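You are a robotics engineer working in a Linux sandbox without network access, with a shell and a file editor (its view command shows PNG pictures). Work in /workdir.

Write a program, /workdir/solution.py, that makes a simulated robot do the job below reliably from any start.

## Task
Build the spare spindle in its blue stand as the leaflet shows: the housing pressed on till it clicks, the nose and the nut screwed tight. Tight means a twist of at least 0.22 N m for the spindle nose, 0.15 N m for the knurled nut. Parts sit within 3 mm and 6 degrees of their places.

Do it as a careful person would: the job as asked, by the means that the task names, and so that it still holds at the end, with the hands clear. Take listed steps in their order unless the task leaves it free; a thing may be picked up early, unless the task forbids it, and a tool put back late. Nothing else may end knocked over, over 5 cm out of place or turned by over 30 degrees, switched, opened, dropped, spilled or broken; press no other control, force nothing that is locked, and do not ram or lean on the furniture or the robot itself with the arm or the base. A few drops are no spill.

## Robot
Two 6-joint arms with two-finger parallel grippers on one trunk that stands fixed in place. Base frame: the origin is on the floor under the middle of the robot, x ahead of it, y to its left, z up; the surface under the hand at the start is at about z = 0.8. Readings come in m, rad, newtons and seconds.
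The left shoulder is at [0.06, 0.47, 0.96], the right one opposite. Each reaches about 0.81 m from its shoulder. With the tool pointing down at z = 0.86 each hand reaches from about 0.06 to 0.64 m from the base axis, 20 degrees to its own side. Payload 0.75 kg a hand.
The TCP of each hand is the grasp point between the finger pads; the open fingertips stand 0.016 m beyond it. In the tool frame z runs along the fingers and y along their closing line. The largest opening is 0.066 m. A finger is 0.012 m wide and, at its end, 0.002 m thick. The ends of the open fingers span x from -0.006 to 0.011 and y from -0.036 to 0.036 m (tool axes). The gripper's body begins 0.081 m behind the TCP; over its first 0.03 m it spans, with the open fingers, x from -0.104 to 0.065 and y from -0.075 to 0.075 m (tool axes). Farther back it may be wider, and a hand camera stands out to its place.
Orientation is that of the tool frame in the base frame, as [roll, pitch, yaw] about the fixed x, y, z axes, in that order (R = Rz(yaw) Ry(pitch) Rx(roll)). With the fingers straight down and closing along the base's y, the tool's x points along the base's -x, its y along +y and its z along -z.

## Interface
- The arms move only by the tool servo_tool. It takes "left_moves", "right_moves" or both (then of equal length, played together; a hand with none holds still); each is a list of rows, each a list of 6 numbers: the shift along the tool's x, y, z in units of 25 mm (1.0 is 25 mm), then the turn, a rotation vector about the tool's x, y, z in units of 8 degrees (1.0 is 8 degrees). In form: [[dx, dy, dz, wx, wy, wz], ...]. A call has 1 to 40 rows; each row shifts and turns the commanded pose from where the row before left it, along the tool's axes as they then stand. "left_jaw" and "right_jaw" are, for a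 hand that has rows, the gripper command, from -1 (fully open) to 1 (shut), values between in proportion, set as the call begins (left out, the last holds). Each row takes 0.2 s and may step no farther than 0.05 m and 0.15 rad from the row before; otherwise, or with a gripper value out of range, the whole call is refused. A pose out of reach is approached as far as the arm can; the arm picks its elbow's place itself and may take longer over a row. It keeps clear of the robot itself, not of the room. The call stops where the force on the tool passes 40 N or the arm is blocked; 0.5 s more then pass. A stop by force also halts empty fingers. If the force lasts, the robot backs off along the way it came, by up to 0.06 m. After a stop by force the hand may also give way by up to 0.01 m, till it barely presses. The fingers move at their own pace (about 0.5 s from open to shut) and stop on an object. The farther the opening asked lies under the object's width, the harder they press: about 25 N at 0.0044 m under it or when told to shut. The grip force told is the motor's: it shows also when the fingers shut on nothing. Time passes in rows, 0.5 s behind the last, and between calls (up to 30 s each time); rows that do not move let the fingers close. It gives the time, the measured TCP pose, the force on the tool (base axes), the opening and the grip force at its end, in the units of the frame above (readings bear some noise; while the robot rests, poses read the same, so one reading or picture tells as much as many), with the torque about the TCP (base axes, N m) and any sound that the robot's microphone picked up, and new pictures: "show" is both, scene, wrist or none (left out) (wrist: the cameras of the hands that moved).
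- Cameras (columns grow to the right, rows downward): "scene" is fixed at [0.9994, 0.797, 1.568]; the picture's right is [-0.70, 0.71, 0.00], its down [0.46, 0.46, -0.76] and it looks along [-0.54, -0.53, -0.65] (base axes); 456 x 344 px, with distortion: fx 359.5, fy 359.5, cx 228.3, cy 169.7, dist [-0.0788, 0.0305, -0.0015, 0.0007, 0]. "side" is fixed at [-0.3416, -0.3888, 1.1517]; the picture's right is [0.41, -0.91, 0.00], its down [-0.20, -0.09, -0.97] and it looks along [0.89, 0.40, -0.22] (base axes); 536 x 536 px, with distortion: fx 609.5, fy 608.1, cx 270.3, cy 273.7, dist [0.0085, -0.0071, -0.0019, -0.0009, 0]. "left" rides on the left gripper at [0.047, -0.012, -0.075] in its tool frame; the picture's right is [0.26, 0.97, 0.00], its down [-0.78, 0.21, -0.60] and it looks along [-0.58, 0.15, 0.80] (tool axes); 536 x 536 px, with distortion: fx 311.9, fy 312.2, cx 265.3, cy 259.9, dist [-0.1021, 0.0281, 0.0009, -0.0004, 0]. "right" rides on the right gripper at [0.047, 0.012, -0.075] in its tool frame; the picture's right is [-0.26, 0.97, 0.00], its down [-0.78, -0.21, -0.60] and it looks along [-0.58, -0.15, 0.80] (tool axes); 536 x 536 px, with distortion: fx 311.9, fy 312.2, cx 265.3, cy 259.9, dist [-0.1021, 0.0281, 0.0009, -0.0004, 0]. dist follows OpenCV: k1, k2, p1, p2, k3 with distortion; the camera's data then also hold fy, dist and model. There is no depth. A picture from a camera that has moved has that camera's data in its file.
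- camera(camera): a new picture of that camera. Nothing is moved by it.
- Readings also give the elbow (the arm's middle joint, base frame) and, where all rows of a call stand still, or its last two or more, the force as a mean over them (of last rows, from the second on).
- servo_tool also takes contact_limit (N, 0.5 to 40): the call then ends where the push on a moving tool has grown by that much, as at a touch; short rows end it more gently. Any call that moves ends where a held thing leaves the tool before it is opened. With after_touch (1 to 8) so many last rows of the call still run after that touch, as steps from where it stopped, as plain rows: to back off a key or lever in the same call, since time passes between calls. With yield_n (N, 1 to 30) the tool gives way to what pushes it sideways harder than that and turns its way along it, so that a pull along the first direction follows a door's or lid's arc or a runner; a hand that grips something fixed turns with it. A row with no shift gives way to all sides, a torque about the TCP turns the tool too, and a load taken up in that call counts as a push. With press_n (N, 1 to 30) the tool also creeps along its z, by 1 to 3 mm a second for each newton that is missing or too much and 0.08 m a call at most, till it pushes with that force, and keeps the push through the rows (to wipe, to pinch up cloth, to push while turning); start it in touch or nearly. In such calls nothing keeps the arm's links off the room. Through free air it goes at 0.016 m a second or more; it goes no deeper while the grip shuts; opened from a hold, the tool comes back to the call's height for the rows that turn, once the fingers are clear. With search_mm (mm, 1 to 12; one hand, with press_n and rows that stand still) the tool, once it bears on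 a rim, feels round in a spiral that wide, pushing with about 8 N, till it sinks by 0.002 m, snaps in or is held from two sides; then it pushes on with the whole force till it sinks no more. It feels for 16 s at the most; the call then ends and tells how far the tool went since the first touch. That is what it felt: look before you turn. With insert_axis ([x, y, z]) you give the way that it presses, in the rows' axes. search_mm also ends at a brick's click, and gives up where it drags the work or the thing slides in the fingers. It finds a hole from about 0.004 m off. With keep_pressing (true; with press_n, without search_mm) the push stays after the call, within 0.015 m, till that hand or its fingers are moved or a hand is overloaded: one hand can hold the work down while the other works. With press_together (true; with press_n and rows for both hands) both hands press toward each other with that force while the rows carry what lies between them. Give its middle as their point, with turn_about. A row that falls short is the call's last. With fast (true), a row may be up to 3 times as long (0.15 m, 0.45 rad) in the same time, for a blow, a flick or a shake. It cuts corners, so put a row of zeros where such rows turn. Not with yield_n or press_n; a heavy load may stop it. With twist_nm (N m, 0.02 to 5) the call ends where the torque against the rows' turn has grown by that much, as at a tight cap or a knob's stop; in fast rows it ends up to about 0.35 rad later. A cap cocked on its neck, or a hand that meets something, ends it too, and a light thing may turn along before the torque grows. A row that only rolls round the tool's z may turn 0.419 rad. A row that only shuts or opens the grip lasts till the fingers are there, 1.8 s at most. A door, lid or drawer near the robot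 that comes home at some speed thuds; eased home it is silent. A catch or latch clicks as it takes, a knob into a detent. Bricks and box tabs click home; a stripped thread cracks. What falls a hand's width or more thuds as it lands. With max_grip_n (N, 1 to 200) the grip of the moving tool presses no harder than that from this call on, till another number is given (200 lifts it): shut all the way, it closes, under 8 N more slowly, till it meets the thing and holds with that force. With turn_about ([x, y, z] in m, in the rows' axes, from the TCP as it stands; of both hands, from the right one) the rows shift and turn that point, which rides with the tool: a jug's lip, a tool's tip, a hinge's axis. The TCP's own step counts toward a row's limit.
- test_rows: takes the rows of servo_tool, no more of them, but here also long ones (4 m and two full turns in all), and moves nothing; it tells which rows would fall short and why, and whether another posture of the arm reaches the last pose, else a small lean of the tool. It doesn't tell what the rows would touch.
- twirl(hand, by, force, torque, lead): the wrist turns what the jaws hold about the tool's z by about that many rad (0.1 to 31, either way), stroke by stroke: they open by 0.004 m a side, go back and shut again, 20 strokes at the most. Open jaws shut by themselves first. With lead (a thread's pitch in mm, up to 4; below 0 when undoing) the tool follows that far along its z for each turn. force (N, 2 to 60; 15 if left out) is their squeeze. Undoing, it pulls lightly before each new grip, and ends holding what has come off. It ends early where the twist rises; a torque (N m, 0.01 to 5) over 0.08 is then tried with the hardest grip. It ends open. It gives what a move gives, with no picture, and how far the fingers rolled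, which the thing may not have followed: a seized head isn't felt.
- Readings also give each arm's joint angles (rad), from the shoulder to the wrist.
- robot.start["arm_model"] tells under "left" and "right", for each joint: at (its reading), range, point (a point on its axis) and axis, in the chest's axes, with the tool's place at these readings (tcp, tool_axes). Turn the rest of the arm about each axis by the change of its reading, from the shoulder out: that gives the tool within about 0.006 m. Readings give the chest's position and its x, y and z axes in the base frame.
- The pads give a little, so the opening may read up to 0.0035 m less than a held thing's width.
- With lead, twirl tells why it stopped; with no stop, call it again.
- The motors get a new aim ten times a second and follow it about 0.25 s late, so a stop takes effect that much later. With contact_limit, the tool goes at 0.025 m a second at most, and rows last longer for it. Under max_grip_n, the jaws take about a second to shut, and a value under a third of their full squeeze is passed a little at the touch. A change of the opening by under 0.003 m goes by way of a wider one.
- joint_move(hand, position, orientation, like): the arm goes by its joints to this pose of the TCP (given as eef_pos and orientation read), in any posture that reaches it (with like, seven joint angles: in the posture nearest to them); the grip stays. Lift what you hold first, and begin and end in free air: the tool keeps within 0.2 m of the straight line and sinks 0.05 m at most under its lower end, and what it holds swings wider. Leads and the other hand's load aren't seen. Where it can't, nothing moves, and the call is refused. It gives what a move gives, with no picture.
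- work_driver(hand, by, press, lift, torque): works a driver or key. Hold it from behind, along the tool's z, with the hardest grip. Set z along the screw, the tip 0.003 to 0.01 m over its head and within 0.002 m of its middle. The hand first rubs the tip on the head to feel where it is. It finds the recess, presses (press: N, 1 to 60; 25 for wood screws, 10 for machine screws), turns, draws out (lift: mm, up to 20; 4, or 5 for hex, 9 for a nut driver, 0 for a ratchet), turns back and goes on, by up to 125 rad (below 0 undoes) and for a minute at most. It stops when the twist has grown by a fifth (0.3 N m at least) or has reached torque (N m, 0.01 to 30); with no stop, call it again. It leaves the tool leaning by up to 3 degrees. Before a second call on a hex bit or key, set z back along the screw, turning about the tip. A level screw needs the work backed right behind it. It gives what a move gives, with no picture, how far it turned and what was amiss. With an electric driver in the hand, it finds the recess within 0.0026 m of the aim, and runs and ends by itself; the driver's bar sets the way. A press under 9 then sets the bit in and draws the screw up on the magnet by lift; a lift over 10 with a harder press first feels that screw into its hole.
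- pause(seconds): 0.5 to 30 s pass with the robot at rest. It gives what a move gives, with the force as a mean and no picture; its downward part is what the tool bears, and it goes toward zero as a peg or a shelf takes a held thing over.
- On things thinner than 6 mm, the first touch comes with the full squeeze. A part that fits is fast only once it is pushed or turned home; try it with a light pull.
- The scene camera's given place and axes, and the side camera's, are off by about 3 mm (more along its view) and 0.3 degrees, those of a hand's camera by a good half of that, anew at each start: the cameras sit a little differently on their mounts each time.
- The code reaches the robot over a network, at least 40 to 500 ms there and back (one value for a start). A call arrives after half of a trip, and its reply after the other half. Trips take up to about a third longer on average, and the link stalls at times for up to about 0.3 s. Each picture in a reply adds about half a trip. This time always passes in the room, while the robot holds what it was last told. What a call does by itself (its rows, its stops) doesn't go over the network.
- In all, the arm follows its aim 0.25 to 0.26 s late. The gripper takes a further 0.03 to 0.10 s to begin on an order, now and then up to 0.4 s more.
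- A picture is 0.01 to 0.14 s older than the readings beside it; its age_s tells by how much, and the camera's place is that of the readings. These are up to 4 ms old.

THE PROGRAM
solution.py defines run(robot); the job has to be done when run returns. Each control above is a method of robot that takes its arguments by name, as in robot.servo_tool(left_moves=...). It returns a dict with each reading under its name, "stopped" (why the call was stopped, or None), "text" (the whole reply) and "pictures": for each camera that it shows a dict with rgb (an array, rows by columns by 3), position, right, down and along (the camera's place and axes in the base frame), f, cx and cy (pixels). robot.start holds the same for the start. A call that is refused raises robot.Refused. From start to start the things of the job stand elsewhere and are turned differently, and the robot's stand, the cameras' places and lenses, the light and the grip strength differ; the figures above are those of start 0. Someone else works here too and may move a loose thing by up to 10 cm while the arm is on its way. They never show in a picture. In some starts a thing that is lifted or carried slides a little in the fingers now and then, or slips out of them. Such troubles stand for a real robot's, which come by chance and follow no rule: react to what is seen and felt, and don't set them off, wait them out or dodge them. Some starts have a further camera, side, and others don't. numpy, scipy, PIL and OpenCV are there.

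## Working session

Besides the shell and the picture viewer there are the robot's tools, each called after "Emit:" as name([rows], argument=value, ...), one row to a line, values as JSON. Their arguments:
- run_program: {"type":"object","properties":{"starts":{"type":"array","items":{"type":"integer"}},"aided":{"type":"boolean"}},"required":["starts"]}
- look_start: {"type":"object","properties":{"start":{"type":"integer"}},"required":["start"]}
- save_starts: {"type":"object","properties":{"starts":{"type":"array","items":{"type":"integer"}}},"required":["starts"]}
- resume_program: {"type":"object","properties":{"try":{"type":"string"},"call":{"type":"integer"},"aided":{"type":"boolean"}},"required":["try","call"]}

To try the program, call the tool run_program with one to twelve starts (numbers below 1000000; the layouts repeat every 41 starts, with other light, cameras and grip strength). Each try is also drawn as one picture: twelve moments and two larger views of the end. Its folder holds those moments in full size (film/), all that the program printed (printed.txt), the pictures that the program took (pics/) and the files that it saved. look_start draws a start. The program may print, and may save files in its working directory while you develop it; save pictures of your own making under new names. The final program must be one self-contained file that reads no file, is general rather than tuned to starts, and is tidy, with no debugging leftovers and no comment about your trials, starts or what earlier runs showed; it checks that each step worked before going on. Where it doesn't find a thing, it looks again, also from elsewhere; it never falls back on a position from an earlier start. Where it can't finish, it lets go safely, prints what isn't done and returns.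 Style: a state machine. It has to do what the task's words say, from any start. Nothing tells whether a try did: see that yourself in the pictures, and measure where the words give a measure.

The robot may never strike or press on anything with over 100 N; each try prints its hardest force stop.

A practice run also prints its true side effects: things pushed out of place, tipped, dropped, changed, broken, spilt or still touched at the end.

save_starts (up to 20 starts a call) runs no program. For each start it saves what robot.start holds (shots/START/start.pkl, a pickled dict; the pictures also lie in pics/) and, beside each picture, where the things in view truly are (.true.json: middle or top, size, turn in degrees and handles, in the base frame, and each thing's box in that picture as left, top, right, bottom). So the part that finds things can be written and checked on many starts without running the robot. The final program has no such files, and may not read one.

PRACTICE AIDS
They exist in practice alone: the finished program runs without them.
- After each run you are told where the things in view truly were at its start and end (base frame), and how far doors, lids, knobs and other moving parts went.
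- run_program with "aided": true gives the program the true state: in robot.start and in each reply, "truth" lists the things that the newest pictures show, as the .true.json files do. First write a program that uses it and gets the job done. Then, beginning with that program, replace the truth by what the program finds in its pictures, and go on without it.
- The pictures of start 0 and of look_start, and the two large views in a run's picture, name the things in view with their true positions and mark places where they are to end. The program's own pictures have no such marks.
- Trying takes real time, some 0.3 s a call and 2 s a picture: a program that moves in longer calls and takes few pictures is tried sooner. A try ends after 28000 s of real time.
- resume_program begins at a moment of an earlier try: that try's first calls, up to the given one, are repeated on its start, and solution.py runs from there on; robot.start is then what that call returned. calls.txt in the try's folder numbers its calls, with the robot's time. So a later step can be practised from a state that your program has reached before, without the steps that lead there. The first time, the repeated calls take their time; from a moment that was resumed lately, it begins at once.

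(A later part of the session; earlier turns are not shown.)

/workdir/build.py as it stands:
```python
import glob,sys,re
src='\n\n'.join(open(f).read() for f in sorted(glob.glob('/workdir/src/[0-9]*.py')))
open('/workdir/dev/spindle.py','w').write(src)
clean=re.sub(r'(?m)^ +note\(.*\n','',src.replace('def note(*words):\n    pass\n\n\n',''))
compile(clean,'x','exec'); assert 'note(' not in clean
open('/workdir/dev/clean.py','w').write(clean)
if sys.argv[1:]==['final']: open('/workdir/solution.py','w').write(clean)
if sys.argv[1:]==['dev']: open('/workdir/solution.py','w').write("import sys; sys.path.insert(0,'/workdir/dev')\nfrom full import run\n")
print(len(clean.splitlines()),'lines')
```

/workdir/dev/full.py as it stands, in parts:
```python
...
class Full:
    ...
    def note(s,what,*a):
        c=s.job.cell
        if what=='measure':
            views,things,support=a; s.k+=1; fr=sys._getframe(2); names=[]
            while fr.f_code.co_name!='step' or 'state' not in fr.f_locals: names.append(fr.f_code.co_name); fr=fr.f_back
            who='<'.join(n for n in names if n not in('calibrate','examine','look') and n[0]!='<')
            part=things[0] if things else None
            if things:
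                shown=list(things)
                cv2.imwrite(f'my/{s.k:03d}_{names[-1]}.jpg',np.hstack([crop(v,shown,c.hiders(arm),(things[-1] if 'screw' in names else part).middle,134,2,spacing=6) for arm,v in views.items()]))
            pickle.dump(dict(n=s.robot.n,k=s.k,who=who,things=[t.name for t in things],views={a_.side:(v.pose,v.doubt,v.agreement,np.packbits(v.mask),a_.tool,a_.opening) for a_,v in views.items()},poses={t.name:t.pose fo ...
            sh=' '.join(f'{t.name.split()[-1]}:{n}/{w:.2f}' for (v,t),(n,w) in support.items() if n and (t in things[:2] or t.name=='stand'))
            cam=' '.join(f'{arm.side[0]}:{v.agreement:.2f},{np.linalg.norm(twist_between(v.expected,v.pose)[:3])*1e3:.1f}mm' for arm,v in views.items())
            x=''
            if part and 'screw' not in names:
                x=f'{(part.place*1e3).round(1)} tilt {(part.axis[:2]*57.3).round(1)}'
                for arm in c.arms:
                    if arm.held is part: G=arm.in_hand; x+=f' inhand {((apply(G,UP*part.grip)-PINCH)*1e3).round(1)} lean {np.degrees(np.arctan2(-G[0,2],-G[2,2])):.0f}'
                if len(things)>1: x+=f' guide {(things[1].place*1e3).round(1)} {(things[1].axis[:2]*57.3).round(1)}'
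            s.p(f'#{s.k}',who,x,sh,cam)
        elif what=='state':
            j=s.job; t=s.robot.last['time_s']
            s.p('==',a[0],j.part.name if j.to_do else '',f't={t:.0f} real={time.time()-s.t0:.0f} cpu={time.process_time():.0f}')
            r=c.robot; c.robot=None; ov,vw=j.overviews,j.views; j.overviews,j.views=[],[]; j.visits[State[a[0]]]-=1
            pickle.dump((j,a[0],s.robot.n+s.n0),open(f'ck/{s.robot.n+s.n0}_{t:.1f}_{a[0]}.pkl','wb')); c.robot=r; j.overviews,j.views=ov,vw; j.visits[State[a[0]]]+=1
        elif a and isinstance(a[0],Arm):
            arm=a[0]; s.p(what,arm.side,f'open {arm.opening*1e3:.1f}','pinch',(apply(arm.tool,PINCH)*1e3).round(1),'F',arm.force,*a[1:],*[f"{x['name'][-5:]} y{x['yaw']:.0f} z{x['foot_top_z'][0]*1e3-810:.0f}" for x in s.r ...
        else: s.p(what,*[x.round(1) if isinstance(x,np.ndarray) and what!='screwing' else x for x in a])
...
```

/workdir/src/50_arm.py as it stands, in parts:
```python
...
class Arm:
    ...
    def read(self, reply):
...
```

```bash
cd /workdir; python - <<'E'
s=open('dev/full.py').read()
s=s.replace("while fr.f_code.co_name!='step' or 'state' not in fr.f_locals:","while fr and (fr.f_code.co_name!='step' or 'state' not in fr.f_locals):")
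open('dev/full.py','w').write(s)
E
python build.py dev; cat src/50_arm.py src/60_cell.py
```

```text
2170 lines
# ---------------------------------------------------------------- arms

UPPER_ARM, FOREARM, HAND, BEND = 0.30594, 0.3, 0.1997, 0.1974
LOWEST = np.array([-3.0, -1.75, 0.1, -2.9, 0.2, -2.9])
HIGHEST = np.array([3.0, 1.17, 3.0, 2.9, 2.1, 2.9])
SLACK = np.array([2.5, 8.0, 7.0, 2.0, 4.0, 1.5]) * 1e-3    # half of each joint's dead band, rad
SAG = np.array([0.0, -8.0, -7.5, 0.0, -2.0, 0.0]) * 1e-3   # command less reading in the middle of that band
STIFFNESS = np.array([43.0, 265.0, 227.0, 10.4, 37.0, 10.4])  # N m per rad
FULL_OPENING = 0.066
PINCH = np.array([4.0, 0, 15.0]) * MM                       # where the fingertips bear on a part

# One finger, in the tool frame less half the opening: its tip and its root, and the edges that its camera sees well.
FINGER = [[(x, y, 15.9) for x in (-1.6, 8.4) for y in (0, 1.6)] + [(x, y, -37) for x in (-20, 19) for y in (5, 24.5)],
          [(x, y, z) for y in (5.5, 27) for x, z in
           ((19, -37), (26, -44), (28, -51), (25, -58), (19, -81), (-21, -81), (-25.5, -52), (-20, -37))]]
FINGER_EDGES = np.array([[(-3.02, 0.22, 11.45), (-23.67, 5.90, -46.53)], [(-0.96, -0.17, 15.64), (7.31, 0.08, 16.36)],
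                         [(0.81, 2.00, -5.16), (-15.66, 6.43, -52.02)], [(2.49, 1.92, -4.32), (9.50, 5.25, -39.49)],
                         [(9.28, 2.34, 11.82), (14.92, 14.76, -16.41)]]) * MM
FINGER_HULLS = [(side, Hull(np.array(corners) * (1, side, 1))) for corners in FINGER for side in (-1, 1)]
PALM_HULLS = [box((-104, -20), (-24, 24), (-130, -81)), box((-34, 30), (-75, 75), (-112, -81)),
              box((25, 65), (-35, 35), (-112, -70)), box((-45, 45), (-45, 45), (-235, -112))]


def hand_hulls(tool, opening):
    return ([Thing("finger", hull, shifted(tool, tool[:3, 1] * side * opening / 2)) for side, hull in FINGER_HULLS]
            + [Thing("palm", hull, tool) for hull in PALM_HULLS])


class FingerEdges:
    """The edges of both open fingers, as a shape."""
    middle = np.zeros(3)

    def __init__(self, opening):
        t = np.linspace(0, 1, 25)[:, None, None]
        start, end = FINGER_EDGES[:, 0], FINGER_EDGES[:, 1]
        points = (start + t * (end - start)).reshape(-1, 3) + (0, opening / 2, 0)
        tangents = np.tile(unit(end - start), (len(t), 1))
        self.points, self.tangents = (np.vstack([v, v * (1, -1, 1)]) for v in (points, tangents))

    def edges(self, eye, step):
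        return self.points, self.tangents, 0 * self.points, np.zeros(len(self.points), int)

    def hides(self, points, eye):
        return np.zeros(len(points), bool)


class Arm:
    """One arm: its readings, its command, and a Kalman filter on how the true pose differs from the read one.

    The filter's states are offsets of the six joints, sag of three of them, a shift and a tilt of the shoulder, an
    offset of the tool, and a rest that holds only near the present posture.
    """
    REST = np.repeat([0.7 * MM, 0.15 * DEG], 3)
    PRIOR = np.concatenate([np.array([1.5, 1, 1, 3, 3, 3]) * DEG, np.full(3, 1 * DEG), np.array([20, 20, 10]) * MM,
                            np.full(2, 0.3 * DEG), np.repeat([1 * MM, 0.2 * DEG], 3), REST])

    def __init__(self, side, reply):
        self.side, self.sign = side, 1 if side == "left" else -1
        self.shoulder = np.array([0.06, 0.47 * self.sign, 0.96])
        self.base = frame()
        self.forget()
        self.read(reply)
        self.edges = np.array([SAG - SLACK, SAG + SLACK])
        self.aim = self.forward(self.q + self.band(self.q).mean(0))
        self.jaw = FULL_OPENING
        self.held = self.in_hand = None
        self.mount = None
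        self.parked = np.array([-1.15 * self.sign, -0.8, 2.25, 0, 1.1, 0])

    def forget(self):
        self.errors, self.doubt = np.zeros(len(self.PRIOR)), np.diag(self.PRIOR ** 2)
        self.seen_at, self.calibrated = None, False

    # kinematics as the motors tell it, in the robot's frame

    def links(self, q):
        """The tool's pose, and each joint's axis with a point on it."""
        waist = about_z(q[0])
        fore = waist @ about_y(q[1] + q[2])
        rolled = fore @ about_z(q[3])
        tool = rolled @ about_y(q[4]) @ about_z(q[5])
        elbow = self.shoulder + UPPER_ARM * (waist @ about_y(q[1] + BEND))[:, 2]
        wrist = elbow + FOREARM * fore[:, 2]
        axes = np.array([UP, waist[:, 1], waist[:, 1], fore[:, 2], rolled[:, 1], tool[:, 2]])
        return frame(tool, wrist + HAND * tool[:, 2]), axes, np.array([self.shoulder] * 2 + [elbow] + [wrist] * 3)

    def forward(self, q):
        return self.links(q)[0]

    def jacobian(self, q, point=np.zeros(3)):
        """Twist of a point of the tool for each joint's turn."""
        tool, axes, pivots = self.links(q)
        return np.hstack([cross(axes, apply(tool, point) - pivots), axes]).T

    def backward(self, tool):
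        """Joints for a pose, with the elbow up and the wrist bent forward; None if it is out of reach."""
        x, y, z = wrist = tool[:3, 3] - HAND * tool[:3, 2] - self.shoulder
        bend = (wrist @ wrist - UPPER_ARM ** 2 - FOREARM ** 2) / (2 * UPPER_ARM * FOREARM)
        if abs(bend) > 1:
            return None
        waist, elbow = np.arctan2(y, x), np.arccos(bend)
        lift = np.arctan2(np.hypot(x, y), z) - np.arctan2(FOREARM * np.sin(elbow), UPPER_ARM + FOREARM * bend)
        hand = (about_z(waist) @ about_y(lift + elbow)).T @ tool[:3, :3]
        return np.array([waist, lift - BEND, elbow + BEND, np.arctan2(hand[1, 2], hand[0, 2]),
                         np.arccos(np.clip(hand[2, 2], -1, 1)), np.arctan2(hand[2, 1], -hand[2, 0])])

    def nearest(self, tool, q, damping=0.003):
        """Joints for a pose, found by small steps from q."""
        for _ in range(6):
            jacobian, miss = self.jacobian(q), twist_between(self.forward(q), tool)
            q = q + np.linalg.solve(jacobian.T @ jacobian + damping ** 2 * np.eye(6), jacobian.T @ miss)
        return q

    def read(self, reply):
        def value(name):
            return np.array(reply[f"{self.side}_{name}"], float)
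        joints = value("joint angles")[[0, 1, 3, 4, 5, 6]] * np.array([-self.sign, 1, 1, -self.sign, 1, -self.sign])
        pose = frame(Rotation.from_euler("xyz", value("orientation")).as_matrix(), value("eef_pos"))
        self.q = self.nearest(pose, joints, 0.02)
        self.unexplained = inverse(self.forward(self.q)) @ pose
        self.opening = float(value("gripper_width"))
        self.force, self.torque = value("force"), value("torque")

    # the true pose, in the board's frame

    def tool_at(self, q, errors=None):
        e = self.errors if errors is None else errors
        upper, fore, hand = np.sin(q[1] + BEND), np.sin(q[1] + q[2]), np.sin(q[1] + q[2] + q[4] * np.cos(q[3]))
        sag = np.array([0, e[6] * (0.55 * upper + 0.35 * fore + 0.1 * hand), e[7] * (0.78 * fore + 0.22 * hand),
                        0, e[8] * hand, 0])
        tool = turned_about(self.forward(q + e[:6] + sag), self.shoulder, rotation([e[12], e[13], 0]))
        return moved(self.base @ shifted(tool, e[9:12]) @ moved(frame(), e[14:20]), e[20:])

    @property
    def tool(self):
        return self.tool_at(self.q) @ self.unexplained

    def joints_for(self, tool, near=None):
        """The readings at which the tool truly has that pose; None if it is out of reach."""
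        q = self.backward(inverse(self.base) @ tool) if near is None else near
        for _ in range(3 if near is None else 4):
            if q is None:
                return None
            wanted = self.forward(q) @ inverse(self.tool_at(q)) @ tool
            q = self.backward(wanted) if near is None else self.nearest(wanted, q)
        return q

    def heading(self, point):
        """The bearing of a point from the shoulder."""
        x, y, _ = point - apply(self.base, self.shoulder)
        return np.arctan2(y, x)

    def strain(self, q):
        """How awkward a posture is; infinite if the arm cannot take it."""
        if q is None or (q < LOWEST).any() or (q > HIGHEST).any() or q[2] < 0.52:
            return np.inf
        return (min((q[3] / 0.9) ** 2, 1 + abs(q[3]) / 2) + (q[5] / 2.5) ** 2 + (max(0.85 - q[2], 0) / 0.3) ** 2
                + (max(0.42 - q[4], 0) / 0.12) ** 2)

    def spheres(self, q):
        """Spheres (x, y, z, radius) around the forearm and the hand."""
        tool, _, pivots = self.links(q)
        forearm = pivots[2] + np.linspace(0, 1, 6)[:, None] * (pivots[3] - pivots[2])
        hand = np.array([(0, 0, -150, 50), (0, 45, -100, 40), (0, -45, -100, 40), (35, 0, -95, 38), (-68, 0, -100, 42)]
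                        + [(0, side * (self.opening / MM / 2 + y), z, r) for side in (-1, 1)
                           for y, z, r in ((15, -50, 30), (10, -18, 20), (3, 6, 12))]) * MM
        points = apply(self.base, np.vstack([forearm, apply(tool, hand[:, :3])]) + self.errors[9:12])
        return np.column_stack([points, np.concatenate([np.full(6, 0.045), hand[:, 3]])])

    def cloud(self, q, opening):
        """Points (x, y, z, radius) of the forearm and the hand."""
        points = np.vstack([apply(hull.pose, hull.shape.wires) for hull in hand_hulls(self.tool_at(q), opening)])
        return np.vstack([self.spheres(q)[:6], np.column_stack([points, np.full(len(points), 4 * MM)])])

    def camera(self):
        """The camera's pose, and its change with each state of the filter."""
        if self.seen_at is not None:
            keep = np.exp(-np.abs(self.q - self.seen_at).sum() / 1.0 - 0.02)
            scale = np.concatenate([np.ones(20), np.full(6, keep)])
            self.errors = self.errors * scale
            self.doubt = self.doubt * np.outer(scale, scale) + np.diag((1 - scale ** 2) * self.PRIOR ** 2)
        self.seen_at = self.q
        mount = self.unexplained @ self.mount
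        pose = self.tool_at(self.q) @ mount
        slopes = [twist_between(pose, self.tool_at(self.q, self.errors + step) @ mount) / 1e-6
                  for step in np.eye(len(self.errors)) * 1e-6]
        return pose, np.array(slopes).T

    def view(self, picture):
        pose, slopes = self.camera()
        view = View(picture, pose, slopes @ self.doubt @ slopes.T)
        for hull in hand_hulls(self.tool, self.opening)[:4]:
            corners = hull.shape.corners
            t = np.linspace(0, 1, 7)[:, None, None, None]
            points = apply(hull.pose, (corners[:, None] * t + corners * (1 - t)).reshape(-1, 3))
            points = points[(points - view.eye) @ view.pose[:3, 2] > 8 * MM]
            cv2.fillConvexPoly(view.mask, cv2.convexHull(np.round(view.project(points)).astype(np.int32)), 1)
        view.mask = cv2.dilate(view.mask, cv2.getStructuringElement(cv2.MORPH_ELLIPSE, (9, 9)))
        view.slopes = slopes
        return view

    def learn(self, view):
        """Takes a view's fitted camera pose into the filter."""
        slopes = view.slopes
        before = slopes @ self.doubt @ slopes.T
        gain = self.doubt @ slopes.T @ np.linalg.inv(before)
        self.doubt = self.doubt - gain @ (before - view.doubt) @ gain.T
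        for _ in range(3):
            pose = self.tool_at(self.q) @ self.unexplained @ self.mount
            self.errors = self.errors + gain @ twist_between(pose, view.pose)

    def find_mount(self, picture, reply):
        """Finds how the camera sits on the hand from the edges of the open fingers."""
        read = frame(Rotation.from_euler("xyz", reply[f"{self.side}_orientation"]).as_matrix(),
                     reply[f"{self.side}_eef_pos"])
        view = View(picture, inverse(read) @ camera_pose(picture), spread(1.5 * MM, 0.2 * DEG))
        fit([view], [Thing("fingers", FingerEdges(self.opening), frame())], [[]], (6, 4, 3, 2, 1.3, 0.9, 0.7))
        self.mount = view.pose

    # commands

    def band(self, q):
        """Command less reading of each joint while it turns back and forth. The shoulder's band grows with the reach."""
        reach = max(0, 0.55 * np.sin(q[1] + BEND) + 0.4 * np.sin(q[1] + q[2]))
        return self.edges - np.outer([43e-3, 7e-3], [0, reach, 0, 0, 0, 0])

    def lag(self):
        return self.nearest(self.aim, self.q, 0.02) - self.q

    def learn_band(self, before):
        """A joint that has just moved freely stands at an edge of its dead band, which shows where that edge lies."""
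        motion, (low, high) = self.q - before, self.lag() - self.band(self.q)
        back, forth = (0.9 * np.clip(sense * motion / 3e-3 - 0.7, 0, 1) for sense in (-1, 1))
        low, high = np.where(low < 0, 0.7 + back / 4, back) * low, np.where(high > 0, 0.7 + forth / 4, forth) * high
        width = np.clip(self.edges[1] - self.edges[0] + 0.3 * (high - low), 1.2 * SLACK, 3.5 * SLACK)
        edges = np.where(abs(low) > abs(high), self.edges[0] + low + np.outer([0, 1], width),
                         self.edges[1] + high - np.outer([1, 0], width))
        if np.abs(edges.mean(0) - SAG).max() < 0.05:
            self.edges = edges

    def rows(self, path, pace, push):
        """Rows along a path of joints. Each joint's command leads by its dead band, and by what makes the push.

        The pace is a share of the longest plain row. From 1 on each point of the path is one row; over 1 a fast one.
        """
        low, high = self.band(self.q)
        rows, last, within = [], self.q, np.clip((self.lag() - low) / (high - low), 0, 1)
        for goal in path:
            jacobian, (low, high) = self.jacobian(last), self.band(goal)
            within = np.clip(within + (goal - last) / 4e-3, 0, 1)
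            lead = low + within * (high - low) + jacobian.T @ push / STIFFNESS
            travel = np.abs(jacobian * (goal - last))
            length = max(np.linalg.norm(travel[:3].sum(1)) / 0.05, np.linalg.norm(travel[3:].sum(1)) / 0.17)
            count = int(length / pace) if pace < 1 else 0
            for share in np.linspace(0, 1, count + 2)[0 if count else 1:]:
                rows += self.rows_to(self.forward(last + share * (goal - last) + lead), pace=max(1, pace))
            last = goal
        return rows

    def rows_to(self, aim, step=0.047, pace=1):
        twist = twist_between(self.aim, aim)
        count = 1 + int(max(np.linalg.norm(twist[:3]) / step, np.linalg.norm(twist[3:]) / 0.148) / pace)
        rows = []
        for _ in range(count):
            local = twist.reshape(2, 3) @ self.aim[:3, :3] / count
            rows.append([float(v) for v in (local / [[0.025], [8 * DEG]]).ravel()])
            self.aim = moved(self.aim, twist / count)
        return rows

    def nudged(self, point, shift, turn):
        """The command that shifts a point of the tool so far, though some joints may stay within their dead bands."""
        low, high = self.band(self.q)
        lag, jacobian = np.clip(self.lag(), low, high), self.jacobian(self.q)
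        joints = np.linalg.solve(jacobian.T @ jacobian + 1e-4 * np.eye(6), jacobian.T)
        here = apply(self.tool_at(self.q), point)
        lever = np.array([apply(self.tool_at(self.q + step), point) - here for step in np.eye(6) * 1e-6]).T / 1e-6
        command = np.concatenate([shift, turn]).reshape(2, 3) @ self.base[:3, :3]
        for _ in range(200):
            lead = lag + joints @ command.ravel()
            command[0] += 0.4 * (shift - lever @ (lead - np.clip(lead, low, high))) @ self.base[:3, :3]
        return moved(self.aim, command.ravel())

    def slant(self, q, aside):
        """A steep way down, per unit of height, along which neither the shoulder nor the elbow has to turn back."""
        _, axes, pivots = self.links(q)
        shoulder, elbow = cross(axes[1], pivots[3] - pivots[1:3])
        way = 0.5 * shoulder / -shoulder[2] + 0.5 * elbow / -elbow[2] + UP
        return self.base[:3, :3] @ (way / max(1, np.linalg.norm(way) / 0.3) - UP + aside * axes[1])


def camera_pose(picture):
    axes = np.column_stack([picture["right"], picture["down"], picture["along"]])
    return frame(Rotation.from_matrix(axes).as_matrix(), picture["position"])
# ---------------------------------------------------------------- the robot at the bench

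class Trouble(Exception):
    """A step did not work."""


class Cell:
    """Both arms and what is known of the things around them."""

    def __init__(self, robot):
        self.robot = robot
        self.arms = [Arm(side, robot.start) for side in ("left", "right")]
        self.fixtures = fixtures()
        self.parts = {name: Part(name) for name in PROFILES}
        self.furniture = furniture()
        self.dice = np.random.default_rng(0)
        self.latched, self.lost_at = False, None

    def other(self, arm):
        return self.arms[arm is self.arms[0]]

    def known_parts(self):
        return [part for part in self.parts.values() if part.pose is not None]

    def spindle(self):
        return [part for part in self.parts.values() if part.seated]

    # calls

    def take(self, reply):
        for sound in re.findall("snap|pop", str(reply.get("heard"))):
            self.latched = sound == "snap"
        for arm in self.arms:
            arm.read(reply)
            if arm.held:
                arm.held.pose = arm.tool @ arm.in_hand
        return reply

    def servo(self, rows, **options):
        """Plays rows for one or both arms, with the jaws as last wished."""
        length = max(len(r) for r in rows.values())
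        rows = {arm: r + [[0.0] * 6] * (length - len(r)) for arm, r in rows.items()}
        jaws = {f"{arm.side}_jaw": float(np.clip(1 - 2 * arm.jaw / FULL_OPENING, -1, 1)) for arm in rows}
        for first in range(0, length, 40):
            moves = {f"{arm.side}_moves": r[first:first + 40] for arm, r in rows.items()}
            reply = self.take(self.robot.servo_tool(**moves, **jaws, **options))
            if "out of reach" in reply["text"]:
                reply = {**reply, "stopped": "a pose was out of reach"}
            if reply["stopped"]:
                for arm in rows:
                    arm.aim = arm.forward(arm.q + arm.band(arm.q).mean(0))
                break
        for arm in self.arms:
            if arm.held and arm.opening < arm.held.width - min(6 * MM, 0.6 * arm.held.width):
                part, arm.held = arm.held, None
                self.lost_at, part.pose = part.middle, None
                raise Trouble(f"the {part.name} slipped out of the {arm.side} hand")
        return reply

    def follow(self, paths, pace=0.8, push=(0, 0, 0, 0, 0, 0), free=True, wait=0, **options):
        """Moves arms along paths of joints. `push` is the force and torque that the tool should bring to bear."""
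        rows = {arm: [[0.0] * 6] * wait + arm.rows(path, pace, (np.reshape(push, (2, 3)) @ arm.base[:3, :3]).ravel())
                for arm, path in paths.items()}
        before = {arm: ([arm.q] + list(path))[-2] for arm, path in paths.items()}
        reply = self.servo(rows, **options, **({"fast": True} if pace > 1 else {}))
        if free and not reply["stopped"]:
            for arm in paths:
                arm.learn_band(before[arm])
        return reply

    def line(self, arm, goal, step=10 * MM):
        """Joints along the straight line from the tool's pose to the goal."""
        start = arm.tool
        twist = twist_between(start, goal)
        count = 1 + int(max(np.linalg.norm(twist[:3]) / step, np.linalg.norm(twist[3:]) / 0.2))
        path = [arm.q]
        for share in np.arange(1, count + 1) / count:
            path.append(arm.joints_for(moved(start, twist * share) @ inverse(arm.unexplained), path[-1]))
        return path[1:]

    def slide(self, arm, goal, **options):
        return self.follow({arm: self.line(arm, goal)}, **options)

    def nudge(self, arm, point, to, turn=(0, 0, 0), free=True, **options):
        """Moves a point of the tool to a place nearby."""
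        before, aim = arm.q, arm.nudged(point, to - apply(arm.tool, point), turn)
        reply = self.servo({arm: arm.rows_to(aim, 5 * MM)}, **options)
        if free and not reply["stopped"]:
            arm.learn_band(before)
        return reply

    def press(self, arm, force, **options):
        """Makes the fingertips push down with that force, beyond the joints' friction."""
        (low, high), lead = arm.band(arm.q), -force * arm.jacobian(arm.q, PINCH)[2] / STIFFNESS
        lead += (low + high + np.clip(lead / 2e-3, -1, 1) * (high - low)) / 2
        return self.servo({arm: arm.rows_to(arm.forward(arm.q + lead))}, **options)

    def relax(self, arm, **options):
        """Sets the command to the middle of the dead bands, where the arm neither presses nor creeps."""
        return self.press(arm, 0, **options)

    def come_down(self, arm, tool):
        """Travels to a pose by way of a point above it, so that the joints arrive turning as they do on the way down."""
        goal = arm.joints_for(tool)
        self.travel(arm, goal if goal is None else goal - np.array([0, 0.06, 0.03, 0, -0.09, 0]))
        self.drive(arm, [goal], pace=0.3)

    def set_jaw(self, arm, opening, rows=3, **options):
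        arm.jaw = opening
        return self.servo({arm: [[0.0] * 6] * rows}, **options)

    # looking

    def pictures(self, *arms):
        return self.servo({arm: [[0.0] * 6] for arm in arms}, show="wrist")["pictures"]

    def views(self, *arms):
        pictures = self.pictures(*arms)
        return {arm: arm.view(pictures[arm.side]) for arm in arms}

    def hiders(self, arm):
        other = self.other(arm)
        return [BOARD] + self.fixtures[3:] + self.known_parts() + hand_hulls(other.tool, other.opening)

    def measure(self, views, things=(), widths=(3, 2, 1.3, 0.9, 0.7)):
        """Fits the cameras to the fixtures, and those of the things that are in doubt to the pictures."""
        support = fit(list(views.values()), self.fixtures + list(things), [self.hiders(arm) for arm in views], widths)
        for arm, view in views.items():
            counts, shares = np.array([value for (seen, _), value in support.items() if seen is view]).T
            view.agreement = counts @ shares / (counts.sum() + 10)
            if view.agreement > 0.33:
                arm.learn(view)
        for arm in self.arms:
            if arm.held in things:
                arm.in_hand = inverse(arm.tool) @ arm.held.pose
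        note("measure", views, things, support)
        return support

    def calibrate(self, views, things=()):
        for arm, view in views.items():
            unsure = np.sqrt(np.diag(view.doubt)[3:].max())
            if unsure > 0.4 * DEG:
                span = min(9 * DEG, 3 * unsure)
                turn_onto_edges(view, self.fixtures + list(things), arm.tool[:3, 3], span, span / 8)
        return self.measure(views, things, (7, 5, 4, 3, 2, 1.3, 0.9, 0.7))

    # keeping clear

    def cloud(self, arm, leaving_out=(), other_at=None):
        """Points (x, y, z, radius) of all that the arm has to keep clear of, with the other arm as it is or at a posture."""
        other = self.other(arm)
        things = [t for t in self.fixtures[3:] + self.known_parts() if t is not arm.held and t not in leaving_out]
        points = np.vstack([apply(thing.pose, thing.shape.cloud) for thing in things])
        return np.vstack([np.column_stack([points, np.zeros(len(points))]),
                          other.cloud(other.q if other_at is None else other_at, other.opening)])

    def clearance(self, arm, q, cloud, opening=None, carrying=True):
        """How far the hand, the forearm and what is held keep from the cloud, the board and the table."""
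        tool = arm.tool_at(q)
        near = cloud[np.linalg.norm(cloud[:, :3] - apply(tool, UP * -0.08), axis=1) - cloud[:, 3] < 0.2]
        gaps = [0.05]
        for hull in hand_hulls(tool, opening or max(arm.opening, arm.jaw)):
            margin = 0 if hull.name == "finger" else 3 * MM
            gaps.append(height_over_bench(apply(hull.pose, hull.shape.corners)) - margin)
            if len(near):
                gaps.append((hull.shape.distance(apply(inverse(hull.pose), near[:, :3])) - near[:, 3]).min() - margin)
        if carrying and arm.held:
            shape, pose = arm.held.shape, tool @ arm.in_hand
            gaps.append(height_over_bench(apply(pose, shape.cloud)))
            if len(near):
                local = apply(inverse(pose), near[:, :3]) - shape.middle
                gap = np.maximum(np.hypot(local[:, 0], local[:, 1]) - shape.radius, abs(local[:, 2]) - shape.middle[2])
                gaps.append((gap - near[:, 3]).min())
        high = cloud[cloud[:, 2] + cloud[:, 3] > 0.05]
        spheres = arm.spheres(q)
        forearm = spheres[:6]
        gaps += [(hull.distance(spheres[:, :3]) - spheres[:, 3]).min() for hull in self.furniture]
        gaps.append((np.linalg.norm(high[:, None, :3] - forearm[:, :3], axis=2) - high[:, 3:] - forearm[:, 3]).min())
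        return min(gaps)

    def route(self, arm, goal, margin):
        """The shortest clear path of joints to the goal, through a growing net of postures; None if there is none."""
        cloud, ends = self.cloud(arm), np.array([arm.q, goal])
        gaps, heights = np.array([(self.clearance(arm, q, cloud), arm.tool_at(q)[2, 3]) for q in ends]).T
        lengths = np.array([0.55, 0.55, 0.45, 0.15, 0.2, 0.08])

        def clear(q):
            away = np.linalg.norm((q - ends) * lengths, axis=1)
            return (arm.tool_at(q)[2, 3] > min(0.11, *(heights - 5 * MM + 0.2 * away))
                    and self.clearance(arm, q, cloud) > min(margin, *(gaps - MM + margin * away / 0.1)))

        def passable(a, b):
            count = int(np.abs(b - a) @ lengths / 0.02) + 1
            return all(clear(a + (b - a) * k / count) for k in sorted(range(1, count), key=lambda k: -(k & -k)))

        nodes, verdicts = [*ends, arm.parked], {}
        fresh = [end + by * np.array([0, -1, 0.15, 0, 0.85 * np.cos(end[3]), 0]) for end in ends for by in (0.12, 0.3, 0.6)]
        fresh += [np.array([waist, -0.5, 1.6, *end[3:]]) for end in ends if abs(end[3]) > 1 for waist in (end[0], arm.parked[0])]
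        fresh += [arm.nearest(pose, end, 0.05) for end in ends for by in (0.04, 0.1)
                  for pose in (backed_off(arm.forward(end), by), shifted(arm.forward(end), UP * by))]
        for _ in range(3):
            nodes += [q for q in np.clip(fresh, LOWEST, HIGHEST) if clear(q)]
            while True:
                costs = cdist(nodes * lengths, nodes * lengths) + 0.05
                for pair, verdict in verdicts.items():
                    costs[pair] = costs[pair] * verdict
                before, way = dijkstra(costs, indices=0, return_predecessors=True)[1], [1]
                while way[0] > 0:
                    way.insert(0, before[way[0]])
                if way[0] < 0:
                    break
                for a, b in zip(way, way[1:]):
                    if (a, b) not in verdicts:
                        verdicts[a, b] = verdicts[b, a] = passable(nodes[a], nodes[b])
                    if not verdicts[a, b]:
                        break
                else:
                    return [nodes[k] for k in way[1:]]
            fresh = [end + self.dice.normal(0, 0.06 / lengths) - (0, 0.1, 0, 0, 0, 0) for end in ends for _ in range(8)]
        return None

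    def way_to(self, arm, goal):
        return self.route(arm, goal, 18 * MM) or self.route(arm, goal, 11 * MM) or self.route(arm, goal, 6 * MM)

    def drive(self, arm, path, pace=0.8):
        reply = self.follow({arm: [q for corner in path[:-1] for q in (corner, corner)] + path[-1:]}, pace)
        if reply["stopped"]:
            raise Trouble(f"the {arm.side} arm was stopped: {reply['stopped']}")

    def travel(self, arm, goal):
        path = None if goal is None else self.way_to(arm, goal)
        if not path:
            raise Trouble(f"the {arm.side} arm has no clear way")
        self.drive(arm, path)

    def park(self, arm):
        if np.abs(arm.q - arm.parked).max() > 0.1:
            self.travel(arm, arm.parked)

    def fold(self):
        """Parks both arms before anything is known: each hand is drawn in to its shoulder before the waist turns."""
        tucked = [-1.0, 2.55, 0, 1.15, 0]
        reply = self.follow({arm: [np.array([waist, *tucked]) for waist in np.repeat([arm.q[0], arm.parked[0]], 2)]
                             + [arm.parked] for arm in self.arms})
        if reply["stopped"]:
            raise Trouble(f"the arms were stopped: {reply['stopped']}")


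def height_over_bench(points):
    outside = np.maximum(abs(points[:, 0] - 5 * MM) - 130 * MM, abs(points[:, 1]) - 280 * MM)
    return np.minimum(np.maximum(points[:, 2], outside), points[:, 2] - TABLE).min()


def leaning(point, heading, lean, pose=None):
    """The tool with its fingertips on a point of a pose's frame, leaning from that frame's axis, the camera low."""
    turn = about_z(heading) @ about_y(np.pi - lean)
    tool = frame(turn, point - turn @ PINCH)
    return tool if pose is None else pose @ tool
```

Emit:
resume_program(try="042_start85", call=586, aided=true)

```text
start 85: the program ran to its end; ended at 1582 s after 235 calls; force stops 0; side effects: none; picture: runs/044_start85/film.png
truly, at the start (base frame, m): rear cover middle [0.431, 0.057, 0.823], turned 17.0 degrees; small bearing middle [0.396, -0.098, 0.806], turned -24.0 degrees; rotor middle [0.625, 0.265, 0.89], turned -90.0 degrees; cooling fan middle [0.463, 0.189, 0.815], turned -93.0 degrees; large bearing middle [0.398, 0.127, 0.806], turned 169.0 degrees; dust ring middle [0.476, -0.187, 0.814], turned 135.0 degrees; brass collet middle [0.45, -0.084, 0.819], turned -160.0 degrees; long trimming burr middle [0.635, -0.18, 0.835], turned -90.0 degrees; motor housing middle [0.43, 0.296, 0.847], turned -85.0 degrees; spindle nose middle [0.564, -0.085, 0.828], turned -70.0 degrees; knurled nut middle [0.524, -0.267, 0.811], turned 142.0 degrees; spindle build stand middle [0.545, 0.04, 0.826], turned -90.0 degrees; spindle kit board middle [0.55, 0.04, 0.82], turned -90.0 degrees
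truly, at the end (base frame, m): rear cover middle [0.547, 0.041, 0.848], turned 22.0 degrees; rotor middle [0.547, 0.041, 0.917], turned 161.0 degrees; dust ring middle [0.547, 0.041, 0.96], turned 47.0 degrees; long trimming burr middle [0.547, 0.041, 1.01], turned -58.0 degrees; motor housing middle [0.547, 0.041, 0.892], turned 130.0 degrees; spindle nose middle [0.547, 0.041, 0.937], turned -124.0 degrees; knurled nut middle [0.547, 0.041, 0.995], turned 94.0 degrees; spindle build stand middle [0.546, 0.04, 0.826], turned -90.0 degrees; spindle kit board middle [0.551, 0.04, 0.82], turned -90.0 degrees; toggle clamp lever middle [0.779, -0.047, 0.917], turned to -0.0 degrees (shut 0.0, open 62.0); toggle clamp arm middle [0.918, -0.047, 0.916], turned to 0.0 degrees (shut -1.0, open 100.0); black router burr middle [0.84, 0.231, 0.85], turned 0.0 degrees; carbon offcut middle [0.865, -0.229, 0.911], turned -90.0 degrees; collet nut middle [0.84, 0.258, 0.85], turned 0.0 degrees; carbon helmet shell middle [0.977, -0.039, 0.981], turned -90.0 degrees
truly, parts that move: toggle clamp lever turns from 0 (shut) to 62 (open) degrees: -0 at the start, -0 to -0 on the way, -0 at the end; toggle clamp arm turns from -1 (shut) to 100 (open) degrees: 0 at the start, 0 to 0 on the way, 0 at the end
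resumed SCREW [np.float64(0.0089), np.float64(0.0077)]
left: 1 sim 1582 real 1190 calls 235
```

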